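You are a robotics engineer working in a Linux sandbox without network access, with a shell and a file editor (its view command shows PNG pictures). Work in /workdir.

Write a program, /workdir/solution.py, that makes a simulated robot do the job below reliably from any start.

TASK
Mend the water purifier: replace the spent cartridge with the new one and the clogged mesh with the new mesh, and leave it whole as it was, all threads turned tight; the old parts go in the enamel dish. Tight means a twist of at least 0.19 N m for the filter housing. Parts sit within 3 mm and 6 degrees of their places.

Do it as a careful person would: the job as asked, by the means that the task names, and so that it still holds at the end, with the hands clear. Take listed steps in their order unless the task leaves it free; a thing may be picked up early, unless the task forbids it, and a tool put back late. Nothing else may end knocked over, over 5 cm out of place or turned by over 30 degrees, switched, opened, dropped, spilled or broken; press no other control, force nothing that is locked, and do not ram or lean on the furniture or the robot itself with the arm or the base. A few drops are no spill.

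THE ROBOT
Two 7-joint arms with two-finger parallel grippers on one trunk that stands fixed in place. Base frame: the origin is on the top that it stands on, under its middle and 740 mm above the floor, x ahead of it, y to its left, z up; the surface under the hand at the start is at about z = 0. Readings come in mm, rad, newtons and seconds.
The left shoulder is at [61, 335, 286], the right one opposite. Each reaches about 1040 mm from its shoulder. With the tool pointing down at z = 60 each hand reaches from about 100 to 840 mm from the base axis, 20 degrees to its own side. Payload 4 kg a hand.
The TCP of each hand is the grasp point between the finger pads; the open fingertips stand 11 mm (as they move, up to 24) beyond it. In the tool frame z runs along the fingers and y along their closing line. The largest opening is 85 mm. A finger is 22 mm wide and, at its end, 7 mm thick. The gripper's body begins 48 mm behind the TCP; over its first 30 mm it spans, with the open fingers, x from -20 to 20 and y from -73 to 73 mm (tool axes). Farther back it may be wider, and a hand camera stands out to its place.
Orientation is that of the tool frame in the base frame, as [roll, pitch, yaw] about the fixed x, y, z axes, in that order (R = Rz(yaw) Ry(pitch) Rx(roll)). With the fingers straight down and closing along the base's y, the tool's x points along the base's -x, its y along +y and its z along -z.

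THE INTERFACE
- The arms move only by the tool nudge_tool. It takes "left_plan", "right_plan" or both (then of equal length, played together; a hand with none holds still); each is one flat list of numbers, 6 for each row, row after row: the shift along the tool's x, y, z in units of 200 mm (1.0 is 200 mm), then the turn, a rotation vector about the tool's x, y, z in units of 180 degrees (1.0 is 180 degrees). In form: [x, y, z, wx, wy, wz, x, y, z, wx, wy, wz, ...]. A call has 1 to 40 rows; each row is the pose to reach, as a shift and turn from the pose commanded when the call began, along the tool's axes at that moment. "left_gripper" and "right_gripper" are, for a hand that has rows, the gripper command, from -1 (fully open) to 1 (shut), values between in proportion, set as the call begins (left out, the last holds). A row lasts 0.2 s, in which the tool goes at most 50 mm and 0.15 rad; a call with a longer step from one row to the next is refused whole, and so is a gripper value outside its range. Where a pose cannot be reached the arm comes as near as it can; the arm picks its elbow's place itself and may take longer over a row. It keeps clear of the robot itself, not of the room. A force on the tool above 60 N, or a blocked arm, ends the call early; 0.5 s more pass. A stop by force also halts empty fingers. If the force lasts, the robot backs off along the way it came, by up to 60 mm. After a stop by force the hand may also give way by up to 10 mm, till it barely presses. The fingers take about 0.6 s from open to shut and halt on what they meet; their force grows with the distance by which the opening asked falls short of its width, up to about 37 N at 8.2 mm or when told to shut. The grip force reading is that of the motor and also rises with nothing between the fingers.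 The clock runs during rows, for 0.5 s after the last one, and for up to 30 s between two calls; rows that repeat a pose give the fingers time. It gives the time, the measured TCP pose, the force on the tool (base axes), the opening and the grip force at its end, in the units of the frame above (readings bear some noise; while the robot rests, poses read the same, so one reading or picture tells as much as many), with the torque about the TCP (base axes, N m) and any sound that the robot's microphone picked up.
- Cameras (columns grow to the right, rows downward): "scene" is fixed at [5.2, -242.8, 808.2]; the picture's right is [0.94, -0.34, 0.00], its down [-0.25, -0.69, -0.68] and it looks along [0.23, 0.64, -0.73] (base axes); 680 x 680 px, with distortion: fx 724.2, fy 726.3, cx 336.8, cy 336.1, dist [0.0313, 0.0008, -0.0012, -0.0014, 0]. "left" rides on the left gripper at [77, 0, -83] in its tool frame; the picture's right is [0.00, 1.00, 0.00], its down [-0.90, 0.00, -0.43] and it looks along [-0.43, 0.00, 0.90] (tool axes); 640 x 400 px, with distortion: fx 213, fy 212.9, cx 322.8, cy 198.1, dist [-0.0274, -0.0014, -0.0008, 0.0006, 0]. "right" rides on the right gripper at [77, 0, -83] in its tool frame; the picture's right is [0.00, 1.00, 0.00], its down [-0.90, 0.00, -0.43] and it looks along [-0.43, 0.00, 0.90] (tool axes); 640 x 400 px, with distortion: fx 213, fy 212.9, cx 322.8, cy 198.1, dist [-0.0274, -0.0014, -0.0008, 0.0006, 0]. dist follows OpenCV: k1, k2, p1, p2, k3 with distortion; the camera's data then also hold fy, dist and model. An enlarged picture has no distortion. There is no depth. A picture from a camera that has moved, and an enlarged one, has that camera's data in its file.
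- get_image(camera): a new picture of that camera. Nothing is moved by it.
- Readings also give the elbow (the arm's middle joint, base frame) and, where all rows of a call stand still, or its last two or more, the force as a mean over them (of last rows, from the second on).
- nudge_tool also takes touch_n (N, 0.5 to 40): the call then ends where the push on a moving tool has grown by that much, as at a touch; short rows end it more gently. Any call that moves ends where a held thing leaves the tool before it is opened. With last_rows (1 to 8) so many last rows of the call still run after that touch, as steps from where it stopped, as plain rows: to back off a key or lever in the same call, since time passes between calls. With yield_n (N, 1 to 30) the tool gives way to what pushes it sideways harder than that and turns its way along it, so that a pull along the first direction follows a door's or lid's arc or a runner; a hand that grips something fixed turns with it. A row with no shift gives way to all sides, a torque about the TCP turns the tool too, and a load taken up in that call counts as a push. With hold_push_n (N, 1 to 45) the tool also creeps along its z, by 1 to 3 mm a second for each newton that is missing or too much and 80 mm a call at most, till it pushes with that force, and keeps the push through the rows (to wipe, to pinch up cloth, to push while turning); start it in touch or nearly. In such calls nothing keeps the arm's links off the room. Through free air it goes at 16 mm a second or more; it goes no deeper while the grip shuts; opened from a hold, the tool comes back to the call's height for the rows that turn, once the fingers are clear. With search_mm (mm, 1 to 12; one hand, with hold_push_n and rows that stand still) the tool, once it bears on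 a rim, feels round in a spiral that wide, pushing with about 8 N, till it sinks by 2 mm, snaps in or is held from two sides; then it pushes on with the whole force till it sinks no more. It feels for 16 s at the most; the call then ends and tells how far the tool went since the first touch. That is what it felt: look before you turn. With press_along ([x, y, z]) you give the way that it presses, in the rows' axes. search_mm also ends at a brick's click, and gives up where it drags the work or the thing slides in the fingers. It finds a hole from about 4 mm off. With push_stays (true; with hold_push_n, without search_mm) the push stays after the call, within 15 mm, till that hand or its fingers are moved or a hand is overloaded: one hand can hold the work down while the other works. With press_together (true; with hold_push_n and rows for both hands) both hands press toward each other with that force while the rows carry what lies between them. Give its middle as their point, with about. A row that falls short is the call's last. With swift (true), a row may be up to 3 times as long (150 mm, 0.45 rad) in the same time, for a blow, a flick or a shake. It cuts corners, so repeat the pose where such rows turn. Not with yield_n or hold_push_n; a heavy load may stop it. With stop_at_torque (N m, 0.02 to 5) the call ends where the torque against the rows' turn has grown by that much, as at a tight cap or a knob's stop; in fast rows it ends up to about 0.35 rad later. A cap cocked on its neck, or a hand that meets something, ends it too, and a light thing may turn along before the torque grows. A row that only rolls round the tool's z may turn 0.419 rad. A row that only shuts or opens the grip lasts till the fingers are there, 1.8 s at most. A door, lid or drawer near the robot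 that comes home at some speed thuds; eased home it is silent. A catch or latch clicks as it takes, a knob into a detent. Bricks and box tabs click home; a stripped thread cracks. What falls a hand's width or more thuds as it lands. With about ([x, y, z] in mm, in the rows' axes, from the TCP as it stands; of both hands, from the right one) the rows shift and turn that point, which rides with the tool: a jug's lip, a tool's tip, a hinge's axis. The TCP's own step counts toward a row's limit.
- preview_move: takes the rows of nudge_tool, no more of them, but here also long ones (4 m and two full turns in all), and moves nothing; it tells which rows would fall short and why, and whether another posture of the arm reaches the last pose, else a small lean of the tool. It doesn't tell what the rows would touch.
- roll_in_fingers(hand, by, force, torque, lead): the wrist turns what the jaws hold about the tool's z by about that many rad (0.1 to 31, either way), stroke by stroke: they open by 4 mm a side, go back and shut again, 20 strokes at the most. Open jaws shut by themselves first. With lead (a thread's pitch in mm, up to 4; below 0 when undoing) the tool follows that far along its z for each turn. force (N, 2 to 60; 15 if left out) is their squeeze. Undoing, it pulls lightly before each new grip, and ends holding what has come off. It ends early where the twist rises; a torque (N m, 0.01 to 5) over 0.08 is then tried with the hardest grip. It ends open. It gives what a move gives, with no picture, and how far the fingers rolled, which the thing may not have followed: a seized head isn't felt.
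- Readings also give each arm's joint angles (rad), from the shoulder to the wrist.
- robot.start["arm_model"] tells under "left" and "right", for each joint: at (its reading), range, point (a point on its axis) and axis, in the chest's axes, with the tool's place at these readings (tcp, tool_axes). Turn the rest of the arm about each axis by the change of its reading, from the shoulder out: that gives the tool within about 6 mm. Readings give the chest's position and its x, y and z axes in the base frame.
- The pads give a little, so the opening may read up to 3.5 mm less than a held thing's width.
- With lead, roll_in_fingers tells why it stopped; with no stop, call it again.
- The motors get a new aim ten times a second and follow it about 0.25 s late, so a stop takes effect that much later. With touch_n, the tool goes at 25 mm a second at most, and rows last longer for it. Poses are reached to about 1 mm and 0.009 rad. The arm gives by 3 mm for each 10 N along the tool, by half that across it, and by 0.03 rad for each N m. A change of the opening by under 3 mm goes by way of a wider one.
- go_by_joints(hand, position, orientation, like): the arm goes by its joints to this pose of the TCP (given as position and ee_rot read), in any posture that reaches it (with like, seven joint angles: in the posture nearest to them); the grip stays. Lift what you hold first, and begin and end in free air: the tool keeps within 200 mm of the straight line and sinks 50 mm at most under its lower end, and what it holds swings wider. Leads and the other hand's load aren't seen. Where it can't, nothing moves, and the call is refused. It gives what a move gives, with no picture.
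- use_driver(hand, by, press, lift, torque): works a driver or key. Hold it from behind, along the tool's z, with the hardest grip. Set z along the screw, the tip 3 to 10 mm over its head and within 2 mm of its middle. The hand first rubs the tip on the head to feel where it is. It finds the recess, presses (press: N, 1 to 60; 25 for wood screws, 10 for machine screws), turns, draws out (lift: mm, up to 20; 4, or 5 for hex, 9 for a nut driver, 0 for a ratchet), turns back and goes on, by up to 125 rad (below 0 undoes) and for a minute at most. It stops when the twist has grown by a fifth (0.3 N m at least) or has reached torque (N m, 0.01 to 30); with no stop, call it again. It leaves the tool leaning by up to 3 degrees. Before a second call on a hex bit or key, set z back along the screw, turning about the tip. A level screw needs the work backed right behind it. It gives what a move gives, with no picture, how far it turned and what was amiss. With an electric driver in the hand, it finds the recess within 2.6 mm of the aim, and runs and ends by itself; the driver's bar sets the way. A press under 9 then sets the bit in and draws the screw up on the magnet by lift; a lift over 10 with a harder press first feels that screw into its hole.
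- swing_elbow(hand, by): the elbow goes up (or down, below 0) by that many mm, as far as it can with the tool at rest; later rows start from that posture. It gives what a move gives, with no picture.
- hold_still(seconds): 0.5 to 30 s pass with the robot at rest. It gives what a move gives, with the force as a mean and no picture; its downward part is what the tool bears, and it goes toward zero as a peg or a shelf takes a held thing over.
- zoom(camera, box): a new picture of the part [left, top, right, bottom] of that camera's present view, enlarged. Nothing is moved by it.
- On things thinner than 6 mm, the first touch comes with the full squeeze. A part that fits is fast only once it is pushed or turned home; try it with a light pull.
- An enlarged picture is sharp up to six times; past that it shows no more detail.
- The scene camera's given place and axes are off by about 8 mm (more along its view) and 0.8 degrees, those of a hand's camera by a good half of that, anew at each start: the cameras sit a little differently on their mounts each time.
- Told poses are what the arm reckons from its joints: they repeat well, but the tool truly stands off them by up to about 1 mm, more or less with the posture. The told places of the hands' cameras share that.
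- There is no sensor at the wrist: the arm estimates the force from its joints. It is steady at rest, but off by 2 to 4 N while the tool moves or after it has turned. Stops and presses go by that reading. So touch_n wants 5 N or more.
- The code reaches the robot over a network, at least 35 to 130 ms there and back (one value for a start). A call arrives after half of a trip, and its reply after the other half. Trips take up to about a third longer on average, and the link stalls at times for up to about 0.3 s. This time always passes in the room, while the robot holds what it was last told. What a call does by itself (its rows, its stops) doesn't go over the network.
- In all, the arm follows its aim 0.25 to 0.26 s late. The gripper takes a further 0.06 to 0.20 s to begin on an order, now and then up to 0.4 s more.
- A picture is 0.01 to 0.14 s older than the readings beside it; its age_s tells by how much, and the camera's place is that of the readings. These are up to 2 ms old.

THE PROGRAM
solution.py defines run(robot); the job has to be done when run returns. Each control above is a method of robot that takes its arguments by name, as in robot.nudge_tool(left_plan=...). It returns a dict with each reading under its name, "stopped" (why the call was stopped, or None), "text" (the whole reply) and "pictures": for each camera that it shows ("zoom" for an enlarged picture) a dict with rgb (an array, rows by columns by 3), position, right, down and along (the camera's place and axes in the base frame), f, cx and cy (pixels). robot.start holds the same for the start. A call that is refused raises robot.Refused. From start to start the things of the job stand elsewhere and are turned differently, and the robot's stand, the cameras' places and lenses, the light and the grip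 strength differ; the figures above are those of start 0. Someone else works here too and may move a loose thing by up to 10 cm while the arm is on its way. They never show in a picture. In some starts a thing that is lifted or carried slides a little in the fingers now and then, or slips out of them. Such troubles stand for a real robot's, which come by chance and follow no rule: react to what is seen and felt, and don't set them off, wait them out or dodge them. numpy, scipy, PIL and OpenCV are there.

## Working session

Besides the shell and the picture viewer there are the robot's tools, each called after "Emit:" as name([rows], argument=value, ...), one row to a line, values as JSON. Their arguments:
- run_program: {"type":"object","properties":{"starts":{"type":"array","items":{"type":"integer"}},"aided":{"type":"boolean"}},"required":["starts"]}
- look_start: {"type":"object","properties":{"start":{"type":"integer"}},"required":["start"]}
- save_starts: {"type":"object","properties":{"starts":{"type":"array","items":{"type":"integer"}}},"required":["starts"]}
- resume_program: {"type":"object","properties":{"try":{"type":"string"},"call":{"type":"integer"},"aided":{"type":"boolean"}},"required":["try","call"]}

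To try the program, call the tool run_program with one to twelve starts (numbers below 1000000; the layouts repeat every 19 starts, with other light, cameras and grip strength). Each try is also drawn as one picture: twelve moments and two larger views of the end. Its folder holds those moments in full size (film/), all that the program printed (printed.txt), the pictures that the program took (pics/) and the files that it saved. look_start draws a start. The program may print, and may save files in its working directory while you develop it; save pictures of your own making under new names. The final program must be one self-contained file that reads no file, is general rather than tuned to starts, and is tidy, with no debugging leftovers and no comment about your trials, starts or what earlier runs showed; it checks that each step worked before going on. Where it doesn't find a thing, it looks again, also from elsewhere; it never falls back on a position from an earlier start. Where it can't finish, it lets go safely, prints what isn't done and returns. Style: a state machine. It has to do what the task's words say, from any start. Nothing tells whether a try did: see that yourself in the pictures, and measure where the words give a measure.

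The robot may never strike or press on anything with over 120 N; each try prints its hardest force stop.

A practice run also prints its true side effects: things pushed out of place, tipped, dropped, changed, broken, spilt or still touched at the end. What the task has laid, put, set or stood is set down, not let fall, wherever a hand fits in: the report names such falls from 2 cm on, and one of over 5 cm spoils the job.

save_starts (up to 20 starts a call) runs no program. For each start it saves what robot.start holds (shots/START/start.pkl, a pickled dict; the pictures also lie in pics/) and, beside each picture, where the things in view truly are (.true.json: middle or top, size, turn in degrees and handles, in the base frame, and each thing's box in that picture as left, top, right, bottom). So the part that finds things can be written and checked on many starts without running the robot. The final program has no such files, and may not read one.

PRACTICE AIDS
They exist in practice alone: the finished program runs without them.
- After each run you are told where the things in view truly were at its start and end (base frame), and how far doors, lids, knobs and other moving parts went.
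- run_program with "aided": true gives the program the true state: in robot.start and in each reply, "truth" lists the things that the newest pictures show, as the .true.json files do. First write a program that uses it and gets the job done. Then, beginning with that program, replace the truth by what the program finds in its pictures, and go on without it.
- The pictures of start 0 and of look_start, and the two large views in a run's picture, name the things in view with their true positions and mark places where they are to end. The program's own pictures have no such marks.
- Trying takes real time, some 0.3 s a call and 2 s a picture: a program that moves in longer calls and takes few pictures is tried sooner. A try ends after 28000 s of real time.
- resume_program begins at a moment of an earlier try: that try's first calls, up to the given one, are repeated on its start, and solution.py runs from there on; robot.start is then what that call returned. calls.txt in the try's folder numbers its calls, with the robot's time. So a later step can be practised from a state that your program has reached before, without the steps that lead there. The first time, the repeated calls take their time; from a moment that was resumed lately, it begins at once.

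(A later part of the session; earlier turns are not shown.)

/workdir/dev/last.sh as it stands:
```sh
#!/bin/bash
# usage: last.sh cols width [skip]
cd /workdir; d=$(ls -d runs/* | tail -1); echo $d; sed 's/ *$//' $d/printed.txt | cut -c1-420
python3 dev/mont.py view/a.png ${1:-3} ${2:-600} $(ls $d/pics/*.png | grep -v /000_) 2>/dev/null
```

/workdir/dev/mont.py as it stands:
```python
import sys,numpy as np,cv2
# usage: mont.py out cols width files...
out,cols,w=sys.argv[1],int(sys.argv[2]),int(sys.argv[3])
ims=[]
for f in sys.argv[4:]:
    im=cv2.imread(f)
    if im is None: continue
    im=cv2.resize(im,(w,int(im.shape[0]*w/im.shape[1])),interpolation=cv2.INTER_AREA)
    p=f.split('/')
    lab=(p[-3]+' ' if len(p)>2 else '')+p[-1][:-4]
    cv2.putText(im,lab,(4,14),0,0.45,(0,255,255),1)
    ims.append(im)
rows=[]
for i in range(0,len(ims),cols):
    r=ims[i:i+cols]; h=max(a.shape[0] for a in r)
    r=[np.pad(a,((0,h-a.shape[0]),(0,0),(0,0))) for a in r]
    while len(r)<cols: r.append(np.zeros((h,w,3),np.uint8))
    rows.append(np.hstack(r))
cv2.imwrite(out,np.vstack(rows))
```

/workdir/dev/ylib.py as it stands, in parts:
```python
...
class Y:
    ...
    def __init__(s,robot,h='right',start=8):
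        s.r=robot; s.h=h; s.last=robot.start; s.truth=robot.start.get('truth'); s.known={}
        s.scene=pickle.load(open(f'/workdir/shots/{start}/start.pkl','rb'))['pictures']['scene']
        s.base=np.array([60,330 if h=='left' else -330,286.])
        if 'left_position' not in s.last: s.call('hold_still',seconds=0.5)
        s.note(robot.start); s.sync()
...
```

```bash
/workdir/dev/last.sh 6 330
```

```text
runs/013_start8
go 431.8 [216.9,76.0,129.2] e [-1.1,-2.0,-0.8] [-7,15,-3] F [-1.1,1.2,0.2] Tz 0.26 w 76.0 el 650 purifie[223,59,56]y-80t0 filter[218,78,92]y-131t0
jaws 433.9 [218.0,75.7,129.2] e [0.0,-2.3,-0.8] [-5,12,-9] F [0.3,0.5,0.9] Tz 0.03 w 60.1 el 651 purifie[223,59,56]y-80t0 filter[218,78,92]y-131t0
step -7.0 0.00 435.5 [218.0,75.8,129.2] e [0.0,-2.2,6.2] [-5,12,-9] F [0.9,-3.5,14.1] Tz 0.03 w 60.1 el 651 purifie[223,59,56]y-80t0 filter[218,78,92]y-131t0
step 0.0 -1.00 436.7 [217.5,75.7,128.9] e [0.0,0.0,0.0] [0,0,0] F [0.3,1.3,1.0] Tz -0.1 w 60.1 el 651 purifie[222,58,56]y-80t0 filter[217,78,92]y-132t0 {'stopped': 'stopped in row 3: the torque grew by the amount asked; the commanded pose is now the measured one'}
step 0.0 -0.01 437.5 [217.5,75.8,128.9] e [0.0,0.1,0.0] [0,0,14] F [0.7,1.2,0.9] Tz 0.35 w 60.1 el 651 purifie[222,58,56]y-80t0 filter[217,78,92]y-132t0
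step 0.0 -0.01 438.3 [217.5,75.5,128.8] e [0.0,-0.2,-0.1] [0,-2,14] F [0.5,0.8,1.5] Tz 0.39 w 60.1 el 651 purifie[222,58,56]y-81t0 filter[217,78,92]y-133t0
step 0.0 -0.01 439.1 [217.6,75.5,128.8] e [0.1,-0.2,-0.1] [0,-1,15] F [0.7,1.1,2.0] Tz 0.5 w 60.1 el 652 purifie[222,58,56]y-82t0 filter[218,78,92]y-133t0
step 0.0 -0.01 440.0 [217.7,75.6,128.8] e [0.2,-0.1,-0.1] [0,-1,18] F [0.8,1.2,2.3] Tz 0.56 w 60.1 el 652 purifie[222,58,56]y-82t0 filter[218,78,92]y-134t0
step 0.0 -0.01 440.8 [217.8,75.4,128.8] e [0.3,-0.3,-0.1] [2,-1,16] F [0.7,1.9,2.0] Tz 0.6 w 60.1 el 653 purifie[222,58,56]y-83t0 filter[218,78,92]y-135t0
step 0.0 -0.01 441.6 [217.8,75.4,128.8] e [0.3,-0.3,-0.1] [1,-1,16] F [0.6,1.4,1.4] Tz 0.52 w 60.1 el 653 purifie[221,58,56]y-84t0 filter[218,78,92]y-136t0
step -6.0 0.00 443.3 [217.9,75.5,128.7] e [0.4,-0.2,5.8] [3,-1,16] F [-1.0,-2.0,13.8] Tz 0.56 w 60.1 el 653 purifie[221,58,56]y-84t0 filter[218,78,92]y-136t0
step 0.0 -0.01 444.1 [217.8,75.5,128.7] e [0.3,-0.2,5.8] [4,-3,30] F [-0.9,-2.4,13.9] Tz 0.94 w 60.1 el 653 purifie[221,58,56]y-84t0 filter[218,78,92]y-136t0
step 0.0 -0.01 445.0 [217.5,75.9,128.5] e [0.0,0.2,5.6] [3,-1,22] F [-1.8,-1.3,13.4] Tz 0.81 w 60.1 el 653 purifie[221,58,56]y-85t0 filter[218,78,92]y-137t0
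step 0.0 -0.01 445.8 [217.2,76.3,128.5] e [-0.3,0.6,5.6] [7,-4,27] F [-1.4,-2.1,13.7] Tz 0.95 w 60.1 el 653 purifie[220,59,56]y-85t0 filter[217,78,92]y-137t0
step 0.0 -0.01 446.6 [217.0,76.4,128.4] e [-0.5,0.7,5.5] [6,-1,31] F [-2.0,-0.7,12.3] Tz 0.88 w 60.1 el 653 purifie[220,59,56]y-86t0 filter[217,79,92]y-137t0
step 0.0 -0.01 447.4 [216.8,76.6,128.3] e [-0.7,0.9,5.4] [8,-2,29] F [-0.6,-0.4,11.3] Tz 0.96 w 60.1 el 653 purifie[220,59,56]y-86t0 filter[217,79,92]y-138t0
step 0.0 -0.01 448.2 [216.7,77.0,127.9] e [-0.8,1.3,5.0] [3,-1,24] F [-1.0,-0.6,11.0] Tz 0.98 w 60.5 el 652 purifie[219,59,56]y-87t0 filter[217,79,92]y-138t0
step 0.0 -0.01 449.1 [216.6,76.9,127.7] e [-0.9,1.2,4.8] [8,-2,29] F [-1.9,-0.6,11.7] Tz 0.92 w 60.5 el 653 purifie[219,59,56]y-87t0 filter[217,79,92]y-138t0
step 0.0 -0.01 449.9 [216.6,76.6,127.5] e [-0.9,0.9,4.6] [5,-0,26] F [-2.2,-0.8,11.9] Tz 0.73 w 60.5 el 653 purifie[219,59,56]y-87t0 filter[217,79,92]y-139t0
step 0.0 -0.01 450.7 [216.4,76.9,127.7] e [-1.1,1.2,4.8] [1,-1,22] F [-3.4,-2.0,12.1] Tz 0.66 w 60.5 el 651 purifie[219,59,56]y-87t0 filter[217,79,92]y-139t0
step 0.0 -0.01 451.5 [216.3,76.8,127.6] e [-1.2,1.1,4.7] [6,-2,27] F [-3.5,-3.1,12.3] Tz 0.95 w 60.5 el 652 purifie[219,59,56]y-87t0 filter[217,79,92]y-139t0
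step 0.0 -0.20 454.6 [216.7,76.7,126.2] e [-0.8,1.0,3.3] [5,-1,24] F [-1.1,-2.4,8.3] Tz 0.73 w 59.8 el 652 purifie[220,61,56]y-89t0 filter[219,81,92]y-141t0
```

```bash
cd /workdir
cat > dev/vis0.py <<'E'
import numpy as np, cv2, pickle, glob
from scipy.spatial import ConvexHull
from scipy.spatial.transform import Rotation as Rot
from scipy.ndimage import map_coordinates
UP=np.array([0,0,1.])
def unit(v): return v/np.maximum(np.linalg.norm(v,axis=-1,keepdims=True),1e-9)
def ring(r,h,n=48):
    a=np.arange(n)*2*np.pi/n
    return np.c_[r*np.cos(a),r*np.sin(a),np.full(n,float(h))]
class Lump:
    def __init__(s,*loops):
        s.corners=np.vstack(loops)
        s.faces=np.unique(ConvexHull(s.corners).equations.round(5),axis=0)
    def hides(s,points,eye):
        start=points@s.faces[:,:3].T+s.faces[:,3]+0.15
        rate=(eye-points)@s.faces[:,:3].T
        t=-start/np.where(abs(rate)<1e-9,1e-9,rate)
        return np.where(rate<0,t,0).max(1)<np.where(rate>=0,t,1).min(1)
def lathe(*prof): return Lump(*[ring(r,h) for r,h in prof])
def along(loop,gap):
    nxt=np.roll(loop,-1,0); L=np.linalg.norm(nxt-loop,axis=1); c=np.r_[0,np.cumsum(L)]
    s=np.arange(gap/2,c[-1],gap); i=np.searchsorted(c,s)-1
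    t=unit(nxt-loop)[i]
    return loop[i]+t*(s-c[i])[:,None],t
class Shape:
    def __init__(s,lumps,lines=(),gap=1.0): s.lumps,s.lines,s.gap=lumps,list(lines),gap
    def edges(s,eye):
        loops=list(s.lines)
        for l in s.lumps:
            v=l.corners-eye; z=unit(unit(v).mean(0)); x=unit(np.cross(z,[.3,.5,.8])); y=np.cross(z,x)
            loops.append(l.corners[ConvexHull(np.c_[v@x,v@y]/(v@z)[:,None]).vertices])
        P,T=zip(*[along(l,s.gap) for l in loops]); g=np.concatenate([np.full(len(p),i) for i,p in enumerate(P)]); P=np.vstack(P); T=np.vstack(T)
        ok=~np.any([l.hides(P,eye) for l in s.lumps],0)
        s.group=g[ok]
        return P[ok],T[ok]
class View:
    def __init__(s,pic):
        s.rgb=pic['rgb']; s.p0=np.array(pic['position'],float)
        s.R0=Rot.from_matrix(np.array([pic['right'],pic['down'],pic['along']]).T).as_matrix()
        s.f0=np.array([pic['f'],pic.get('fy',pic['f'])]); s.c=np.array([pic['cx'],pic['cy']]); s.dist=pic.get('dist')
        s.correct(np.zeros(7))
        g=np.log(cv2.GaussianBlur(s.rgb.astype(np.float32),(0,0),1.0)+25)
        s.gx=cv2.Sobel(g,-1,1,0,ksize=3)/8; s.gy=cv2.Sobel(g,-1,0,1,ksize=3)/8
    def correct(s,k):
        s.p=s.p0+s.R0@k[:3]; s.R=s.R0@Rot.from_rotvec(k[3:6]).as_matrix(); s.f=s.f0*(1+k[6])
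    def project(s,P):
        v=(P-s.p)@s.R; z=np.maximum(v[...,2:],1e-3); u=v[...,:2]/z
        if s.dist is not None:
            k1,k2,p1,p2,_=s.dist; x,y=u[...,0],u[...,1]; r=np.minimum(x*x+y*y,5)
            u=u*(1+k1*r+k2*r*r)[...,None]+np.stack([2*p1*x*y+p2*(r+2*x*x),p1*(r+2*y*y)+2*p2*x*y],-1)
        return u*s.f+s.c
    def slope(s,px,n):
        m=px.astype(np.float32)
        gx=cv2.remap(s.gx,m,None,cv2.INTER_LINEAR); gy=cv2.remap(s.gy,m,None,cv2.INTER_LINEAR)
        a=np.linalg.norm(gx*n[...,:1]+gy*n[...,1:],axis=-1); b=np.linalg.norm(gx*n[...,1:]-gy*n[...,:1],axis=-1)
        return np.maximum(a-b,0)
def outline(view,shape,p,R):
    P,T=shape.edges(R.T@(view.p-p)); W=P@R.T+p
    px=view.project(W); t=unit(view.project(W+.1*T@R.T)-px)
    h,w=view.rgb.shape[:2]; ok=(px>3).all(1)&(px<[w-4,h-4]).all(1)
    shape.group=shape.group[ok]
    return P[ok],px[ok],(t[:,::-1]*[1,-1])[ok]
def match(view,px,n,reach):
    o=np.arange(-reach-1,reach+1.01,.5)
    S=view.slope(px[:,None]+o[:,None]*n[:,None],n[:,None])
    a,b,c=S[:,:-2],S[:,1:-1],S[:,2:]
    sc=np.where((b>=a)&(b>c),b*np.exp(-.5*(o[1:-1]/reach*1.5)**2),0); i=sc.argmax(1); k=np.arange(len(i))
    a,b,c=a[k,i],b[k,i],c[k,i]
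    d=o[1:-1][i]+.25*(c-a)/np.maximum(2*b-a-c,1e-9)
    good=sc[k,i]>0
    return np.where(good,d,0),np.where(good,b*b/(b*b+.025**2),0)
def coarse(view,shape,p,R,span,step=.6):
    P,px,n=outline(view,shape,p,R); P,n=P[::2],n[::2]
    g=np.arange(-span,span+.01,step); D=np.stack([*np.meshgrid(g,g),np.zeros((len(g),)*2)],-1).reshape(-1,3)
    S=view.slope(view.project(P@R.T+p+D[:,None]),n[None]); sc=(S/(S+.03)).mean(1)
    return p+D[sc.argmax()],sc.max()
def draw(view,shape,p,R,reach=2.5):
    im=cv2.resize(view.rgb[:,:,::-1],None,fx=2,fy=2,interpolation=cv2.INTER_CUBIC)
    P,px,n=outline(view,shape,p,R); d,w=match(view,px,n,reach)
    for q,a,b in zip(px,d,w):
        cv2.circle(im,tuple(np.round((q+.5)*2-.5).astype(int)),1,(0,255,0) if b>.3 and abs(a)<1 else (0,0,255),-1)
    lo=np.maximum(px.min(0)*2-30,0).astype(int); hi=(px.max(0)*2+30).astype(int)
    return im[lo[1]:hi[1],lo[0]:hi[0]]
def tile(ims,cols,size,out='/workdir/view/a.png'):
    o=[]
    for im in ims:
        k=size/max(im.shape[:2]); im=cv2.resize(im,None,fx=k,fy=k,interpolation=cv2.INTER_AREA)[:size,:size]
        o.append(np.pad(im,((0,size-im.shape[0]),(0,size-im.shape[1]),(0,0))))
    while len(o)%cols: o.append(o[0]*0)
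    cv2.imwrite(out,np.vstack([np.hstack(o[i:i+cols]) for i in range(0,len(o),cols)]))
def load(run,i): return pickle.load(open(glob.glob(f'/workdir/runs/{run:03d}_*/p{i:03d}.pkl')[0],'rb'))
E
cat > dev/fitdims.py <<'E'
import sys; sys.path.insert(0,'/workdir/dev')
from vis0 import *
from scipy.optimize import least_squares
from scipy.spatial import cKDTree
np.set_printoptions(precision=2,suppress=True,linewidth=160)
def cart(d):
    r,h1,c,rn,cn,ht,hn,cz=d
    return Shape([lathe((r,0),(r,ht-cz),(r-c,ht)),lathe((rn,ht),(rn,hn-cn),(rn-cn,hn))],[ring(r,h1)])
def mesh(d):
    r,ri,h1,h0,ht,c=d
    return Shape([lathe((r-c,0),(r,c),(r,ht-c),(r-c,ht))],[ring(ri,ht),ring(r,h1),ring(r,h0)])
def ret(d):
    r,hf,rb,ht,rh,c,c2=d
    return Shape([lathe((r-c,0),(r,c),(r,hf-c),(r-c,hf)),lathe((rb,hf),(rb,ht-c2),(rb-c2,ht))],[ring(rh,ht)])
def neck(d):
    r,h,ri,rs,hs,c,c2=d
    return Shape([lathe((r,0),(r,h-c2),(r-c2,h)),lathe((rs,h),(rs,hs-c),(rs-c,hs))],[ring(ri,h)])
def hous(d):
    r,f,fz,ht=d
    a=np.radians([0,15,30,45,60,75,90])
    return Shape([lathe((r,0),*zip(r-f+f*np.cos(a),ht-fz+fz*np.sin(a)))],[],1.3)
M=dict(cart=(cart,[18.7,81,2,5.5,1.5,92,101,2]),mesh=(mesh,[22,19.8,73,7,80,.5]),ret=(ret,[22,5,14,18,6.3,.8,.8]),neck=(neck,[26.5,12,24,6,16,2.5,.7]),hous=(hous,[29.5,8,8,124]))
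H=[217.8,77]
obs=[('hous','h',[217,76,30],[(8,2),(8,4),(8,6),(8,8),(8,10),(8,12),(8,14),(8,16)]),
('hous','h2',[350,-6,0],[(9,2),(10,21)]),
('ret','r',H+[122],[(9,3),(9,5)]),('ret','r2',[350,110,0],[(9,10),(10,17)]),('ret','r3',[217,76.3,122],[(10,19)]),
('cart','c',H+[30],[(9,17)]),('cart','c2',[276,-168,4],[(10,5)]),('cart','c3',H+[30],[(10,9)]),
('mesh','m',[310,255,4],[(9,16)]),('mesh','m2',[148,-118,0],[(10,11)]),
('neck','n',H+[30],[(10,2),(10,4)]),
('cart','sc',H+[30],[(9,18)]),('cart','sc2',H+[30],[(10,10)]),('ret','sr',H+[122],[(9,6)]),('ret','sr2',H+[122],[(10,20)]),('neck','sn',H+[30],[(10,3)]),('mesh','sm',H+[134.5],[(10,14)]),('hous','sh',H+[150],[(10,23)])]
names=list(M); dims={n:np.array(M[n][1],float) for n in names}
pos={o[1]:np.array(o[2],float) for o in obs}; true={k:v.copy() for k,v in pos.items()}
V=[(o[0],o[1],View(load(*k)['pic'])) for o in obs for k in o[3]]
I=np.eye(3); cal={'w':np.zeros(7),'s':np.zeros(7)}
def single(v,sh,p):
    for reach in (4,3,2.5):
        P,px,n=outline(v,sh,p,I); d,w=match(v,px,n,reach); q=px+d[:,None]*n
        p=least_squares(lambda x:np.sqrt(w)*((v.project(P+x)-q)*n).sum(1),p,loss='cauchy',f_scale=.7).x
    return p
own=[]
for m,k,v in V:
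    sh=M[m][0](dims[m]); best=max((coarse(v,sh,pos[k]+[0,0,dz],I,24 if k[0]=='s' else 9,.5) for dz in ((0,) if k[0]=='s' else (-4,0,4))),key=lambda a:a[1]); p=single(v,sh,best[0]); own.append(p); print(k,p-true[k],round(best[1],2))
def unpack(x):
    i=0; D={}; Pp={}
    for n in names: D[n]=x[i:i+len(dims[n])]; i+=len(dims[n])
    for k in pos: Pp[k]=x[i:i+3]; i+=3
    return D,Pp,{'w':x[i:i+7]*[1,1,1,.01,.01,.01,.01],'s':np.zeros(7)}
x=np.r_[np.concatenate([dims[n] for n in names]),np.concatenate(list(pos.values())),np.zeros(7)]; x0=x.copy()
sig=np.r_[np.concatenate([np.where(np.isin(dims[n],[101,80,18,124,92]),.1,1.) for n in names]),np.concatenate([[20 if k[0]=='s' else .4]*3 for k in pos]),4,4,4,.5,.5,.5,1]
for it in range(5):
    D,Pp,cal=unpack(x); Q=[]
    for (m,k,v),p in zip(V,own):
        v.correct(cal['s' if k[0]=='s' else 'w']); sh=M[m][0](D[m])
        P,px,n=outline(v,sh,p if it==0 else Pp[k],I); d,w=match(v,px,n,(5 if it<2 else 3)*(1.6 if k[0]=='s' else 1)); ok=w>.2
        Q.append(((px+d[:,None]*n)[ok],w[ok],sh.group[ok]))
    def res(x):
        D,Pp,cal=unpack(x); S={n:M[n][0](D[n]) for n in names}; out=[]
        for (m,k,v),(q,w,g) in zip(V,Q):
            key=(id(v),D[m].tobytes(),Pp[k].tobytes(),cal['w'].tobytes())
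            if key not in cache:
                v.correct(cal['s' if k[0]=='s' else 'w']); P,px,n=outline(v,S[m],Pp[k],I)
                j=cKDTree(np.c_[px,1000*S[m].group]).query(np.c_[q,1000*g])[1]
                cache[key]=np.sqrt(w)*((px[j]-q)*n[j]).sum(1)
            out.append(cache[key])
        return np.concatenate(out)
    for g in range(3):
        cache={}; r=res(x); J=np.array([(res(x+.03*e)-r)/.03 for e in np.eye(len(x))]).T; J=np.clip(J,-30,30)
        W=.05/(1+(r/(.7 if it or g>1 else 20))**2)
        x=x-np.linalg.solve(J.T@(W[:,None]*J)+np.diag(sig**-2),J.T@(W*r)+(x-x0)/sig**2)
    print(it,np.median(abs(r)))
D,Pp,cal=unpack(x)
for n in names: print(n,D[n])
for k in pos: print(k,Pp[k]-true[k],end='; ')
print(x[-7:])
ims=[]
for m,k,v in V:
    v.correct(cal['s' if k[0]=='s' else 'w']); ims.append(draw(v,M[m][0](D[m]),Pp[k],I))
tile([ims[i] for i in (2,7,10,13,16,18,19,21,23,25,26,27)],4,480)
E
time python3 dev/fitdims.py
```

```text
h [5.31 2.19 0.98] 0.75
h [ 4.37 -1.07 -1.81] 0.62
h [-0.21  5.88 -1.86] 0.61
h [-5.38 -0.54 -1.88] 0.63
h [ 1.32  6.11 -2.15] 0.56
h [-1.73  5.58 -0.78] 0.64
h [-0.39  3.42 -3.88] 0.6
h [ 4.3   0.36 -3.91] 0.69
h2 [ 0.72  6.48 -1.46] 0.78
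h2 [ 0.72  6.7  -0.74] 0.79
r [-0.7   4.25 -5.94] 0.74
r [-1.37  4.17 -6.26] 0.67
r2 [-2.84  3.31 -5.86] 0.69
r2 [-2.82  3.38 -5.79] 0.67
r3 [-2.36  3.88 -6.18] 0.74
c [-2.62  3.85 -5.97] 0.75
c2 [-0.86  4.59 -4.88] 0.67
c3 [-2.76  3.72 -5.51] 0.69
m [-1.7   3.85 -6.14] 0.68
m2 [-1.61  3.69 -6.27] 0.62
n [-1.38  6.55 -3.85] 0.49
n [-1.33  6.23 -4.17] 0.49
sc [  1.65 -10.36   3.02] 0.65
sc2 [  1.7  -10.64   3.24] 0.67
sr [ -1.44 -12.65   5.05] 0.75
sr2 [ -2.4  -13.9    5.78] 0.63
sn [ 3.64 -8.9   1.44] 0.47
sm [ 3.87 -8.19  1.29] 0.47
sh [ -3.38 -12.17   6.12] 0.56
0 0.7989003895168999
1 0.6374955461475019
2 0.5782919142285947
3 0.5650841728764023
4 0.5474749197724857
cart [ 18.86  81.54   2.11   5.99   1.68  91.98 101.     2.11]
mesh [21.96 20.49 71.92  7.34 80.01  0.67]
ret [22.12  5.34 13.96 18.    6.31  0.87  0.5 ]
neck [26.61 12.49 24.59  5.26 16.19  2.39  1.2 ]
hous [ 30.33   7.6    6.75 124.02]
h [-0.02  0.04  0.32]; h2 [-0.39  0.66  0.1 ]; r [-0.49  0.33  0.01]; r2 [-0.31  0.02 -0.02]; r3 [ 0.17  0.56 -0.32]; c [-0.18  0.3  -0.22]; c2 [-0.99  0.02  0.21]; c3 [-0.22  0.03 -0.04]; m [-0.28  0.08  0.04]; m2 [-0.84  0.64 -0.01]; n [ 0.37  0.77 -0.17]; sc [ 4.37 -8.02  0.16]; sc2 [ 4.55 -8.17  0.12]; sr [  0.83 -10.7    2.85]; sr2 [ -0.09 -11.97   3.59]; sn [ 6.19 -6.73 -1.33]; sm [ 2.13 -9.72  2.7 ]; sh [ 3.03 -7.33  1.16]; [ 2.31  4.1  -3.53 -0.85  0.04 -0.68 -0.7 ]
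real	0m29.761s
user	0m30.206s
sys	0m0.990s
```

View /workdir/view/a.png

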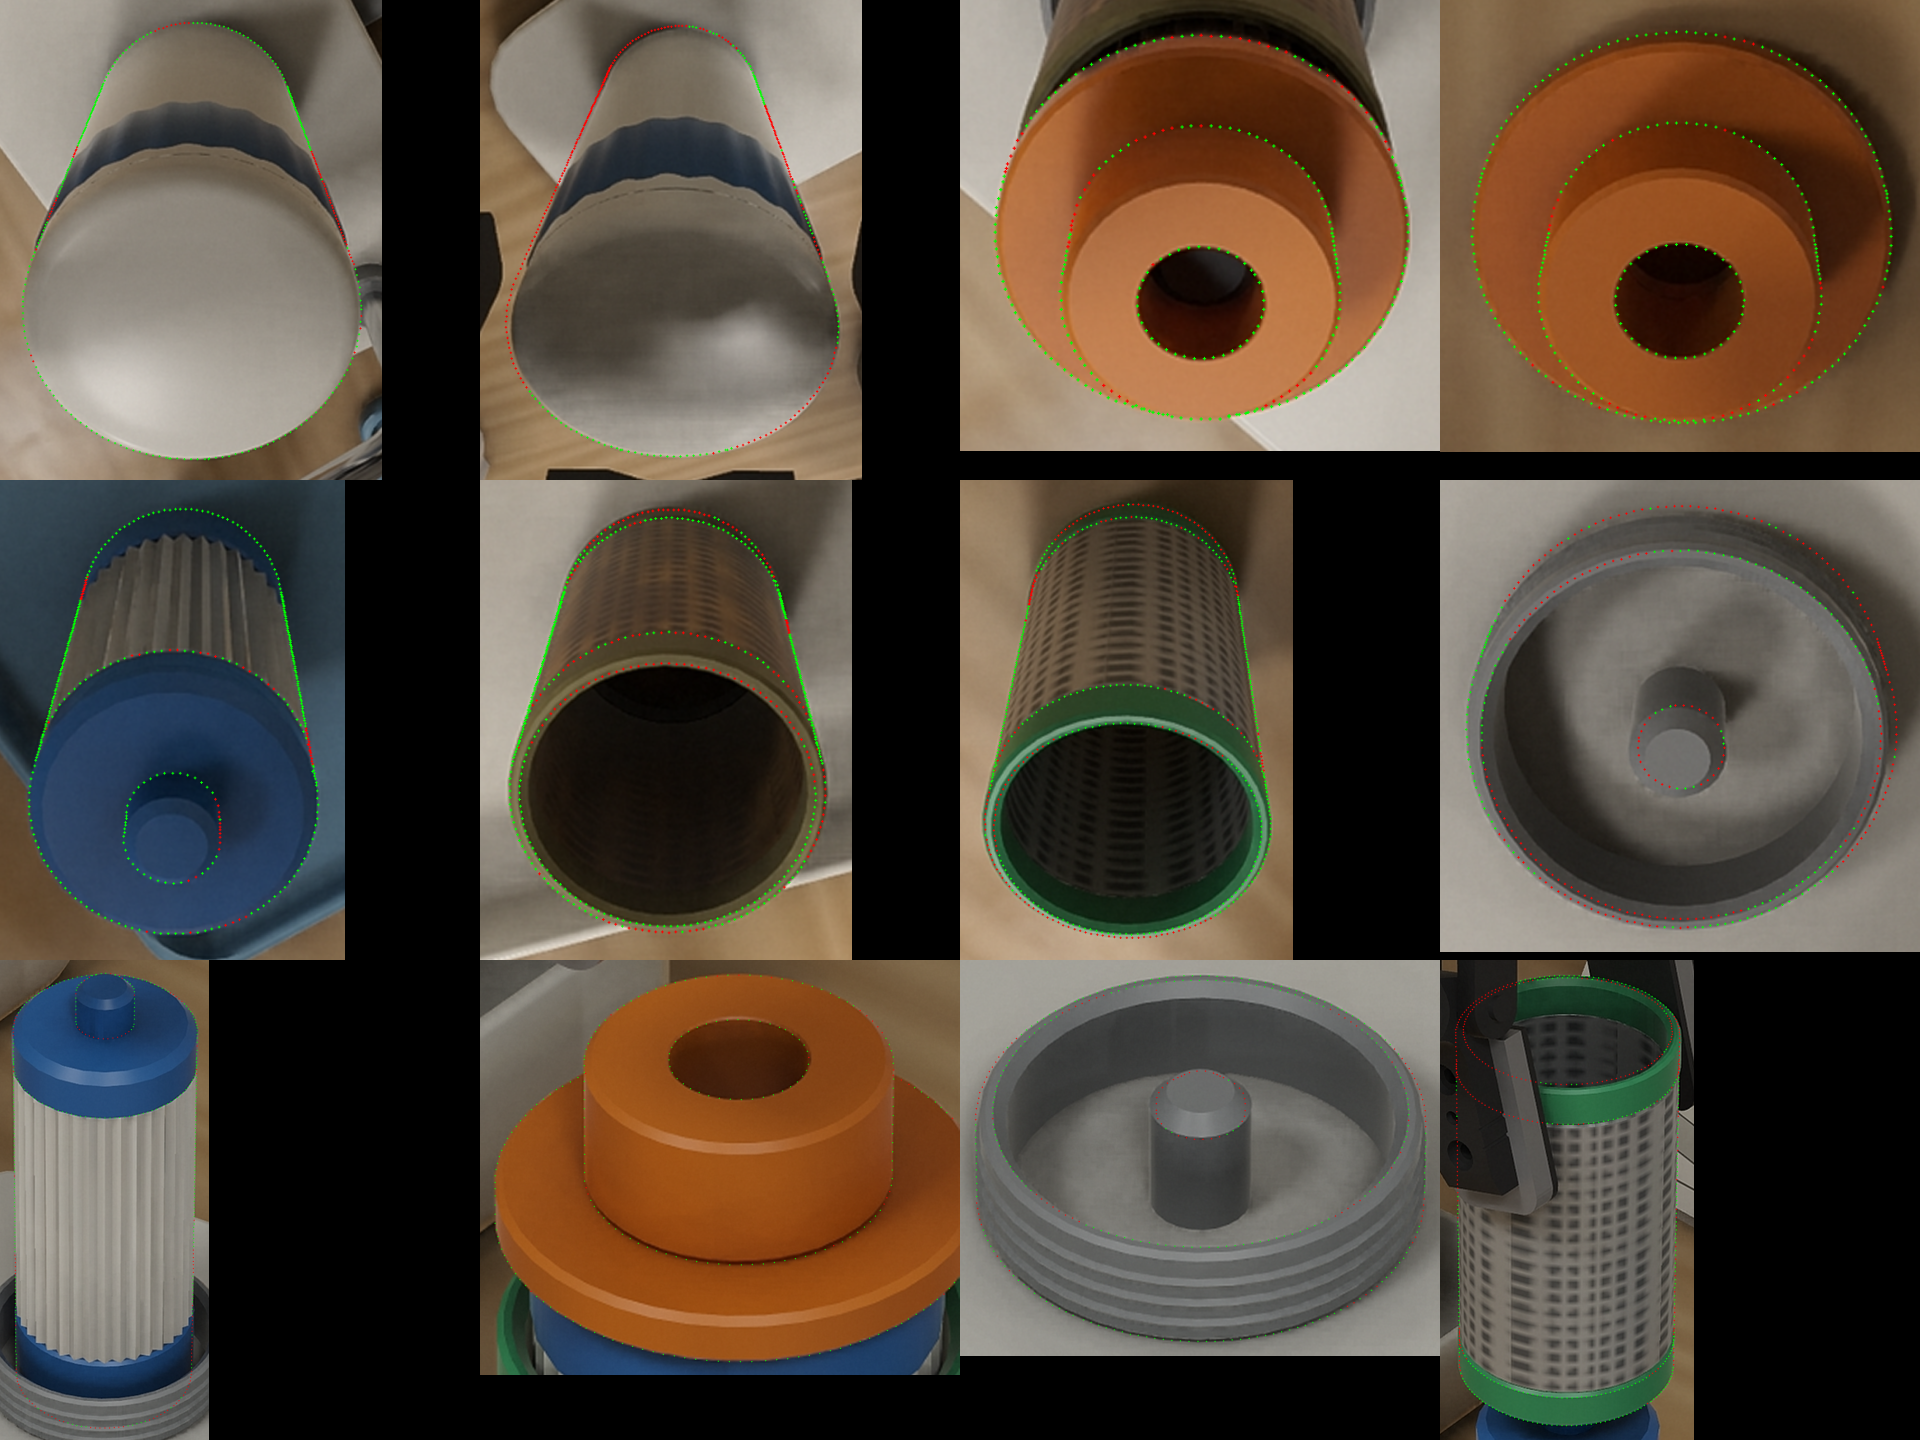

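```bash
cd /workdir && ls -la . dev runs view | head -100
```

```text
.:
total 36
drwxr-xr-x  8 agent agent 4096 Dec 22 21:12 .
drwxr-xr-x 22 root  root  4096 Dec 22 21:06 ..
drwxr-xr-x  3 agent agent 4096 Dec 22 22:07 dev
drwxr-xr-x  2 agent agent 4096 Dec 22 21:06 pics
drwxr-xr-x 14 agent agent 4096 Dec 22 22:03 runs
drwxr-xr-x 21 agent agent 4096 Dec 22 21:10 shots
-rw-r--r--  1 agent agent  490 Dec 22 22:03 solution.py
drwxr-xr-x  3 agent agent 4096 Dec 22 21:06 start0
drwxr-xr-x  2 agent agent 4096 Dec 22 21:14 view

dev:
total 56
drwxr-xr-x 3 agent agent 4096 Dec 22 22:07 .
drwxr-xr-x 8 agent agent 4096 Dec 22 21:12 ..
drwxr-xr-x 2 agent agent 4096 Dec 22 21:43 __pycache__
-rw-r--r-- 1 agent agent 4480 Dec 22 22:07 fitdims.py
-rwxr-xr-x 1 agent agent  238 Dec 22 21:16 last.sh
-rw-r--r-- 1 agent agent  705 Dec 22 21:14 mont.py
-rw-r--r-- 1 agent agent 4909 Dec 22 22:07 vis0.py
-rw-r--r-- 1 agent agent 4856 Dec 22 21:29 xlib.py
-rw-r--r-- 1 agent agent 5282 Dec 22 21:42 ylib.py

runs:
total 56
drwxr-xr-x 14 agent agent 4096 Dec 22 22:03 .
drwxr-xr-x  8 agent agent 4096 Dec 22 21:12 ..
drwxr-xr-x  4 agent agent 4096 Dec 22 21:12 002_start8
drwxr-xr-x  4 agent agent 4096 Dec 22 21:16 003_start8
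drwxr-xr-x  4 agent agent 4096 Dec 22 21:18 004_start8
drwxr-xr-x  4 agent agent 4096 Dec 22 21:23 005_start8
drwxr-xr-x  4 agent agent 4096 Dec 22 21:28 006_start8
drwxr-xr-x  4 agent agent 4096 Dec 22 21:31 007_start8
drwxr-xr-x  4 agent agent 4096 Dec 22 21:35 008_start8
drwxr-xr-x  4 agent agent 4096 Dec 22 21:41 009_start8
drwxr-xr-x  4 agent agent 4096 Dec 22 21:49 010_start8
drwxr-xr-x  3 agent agent 4096 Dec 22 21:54 011_start8
drwxr-xr-x  4 agent agent 4096 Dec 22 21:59 012_start8
drwxr-xr-x  4 agent agent 4096 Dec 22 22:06 013_start8

view:
total 8600
drwxr-xr-x 2 agent agent    4096 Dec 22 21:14 .
drwxr-xr-x 8 agent agent    4096 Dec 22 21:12 ..
-rw-r--r-- 1 agent agent 2439511 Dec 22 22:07 a.png
-rw-r--r-- 1 agent agent 3003643 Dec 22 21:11 scenes0.png
-rw-r--r-- 1 agent agent 3349502 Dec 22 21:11 scenes1.png
```

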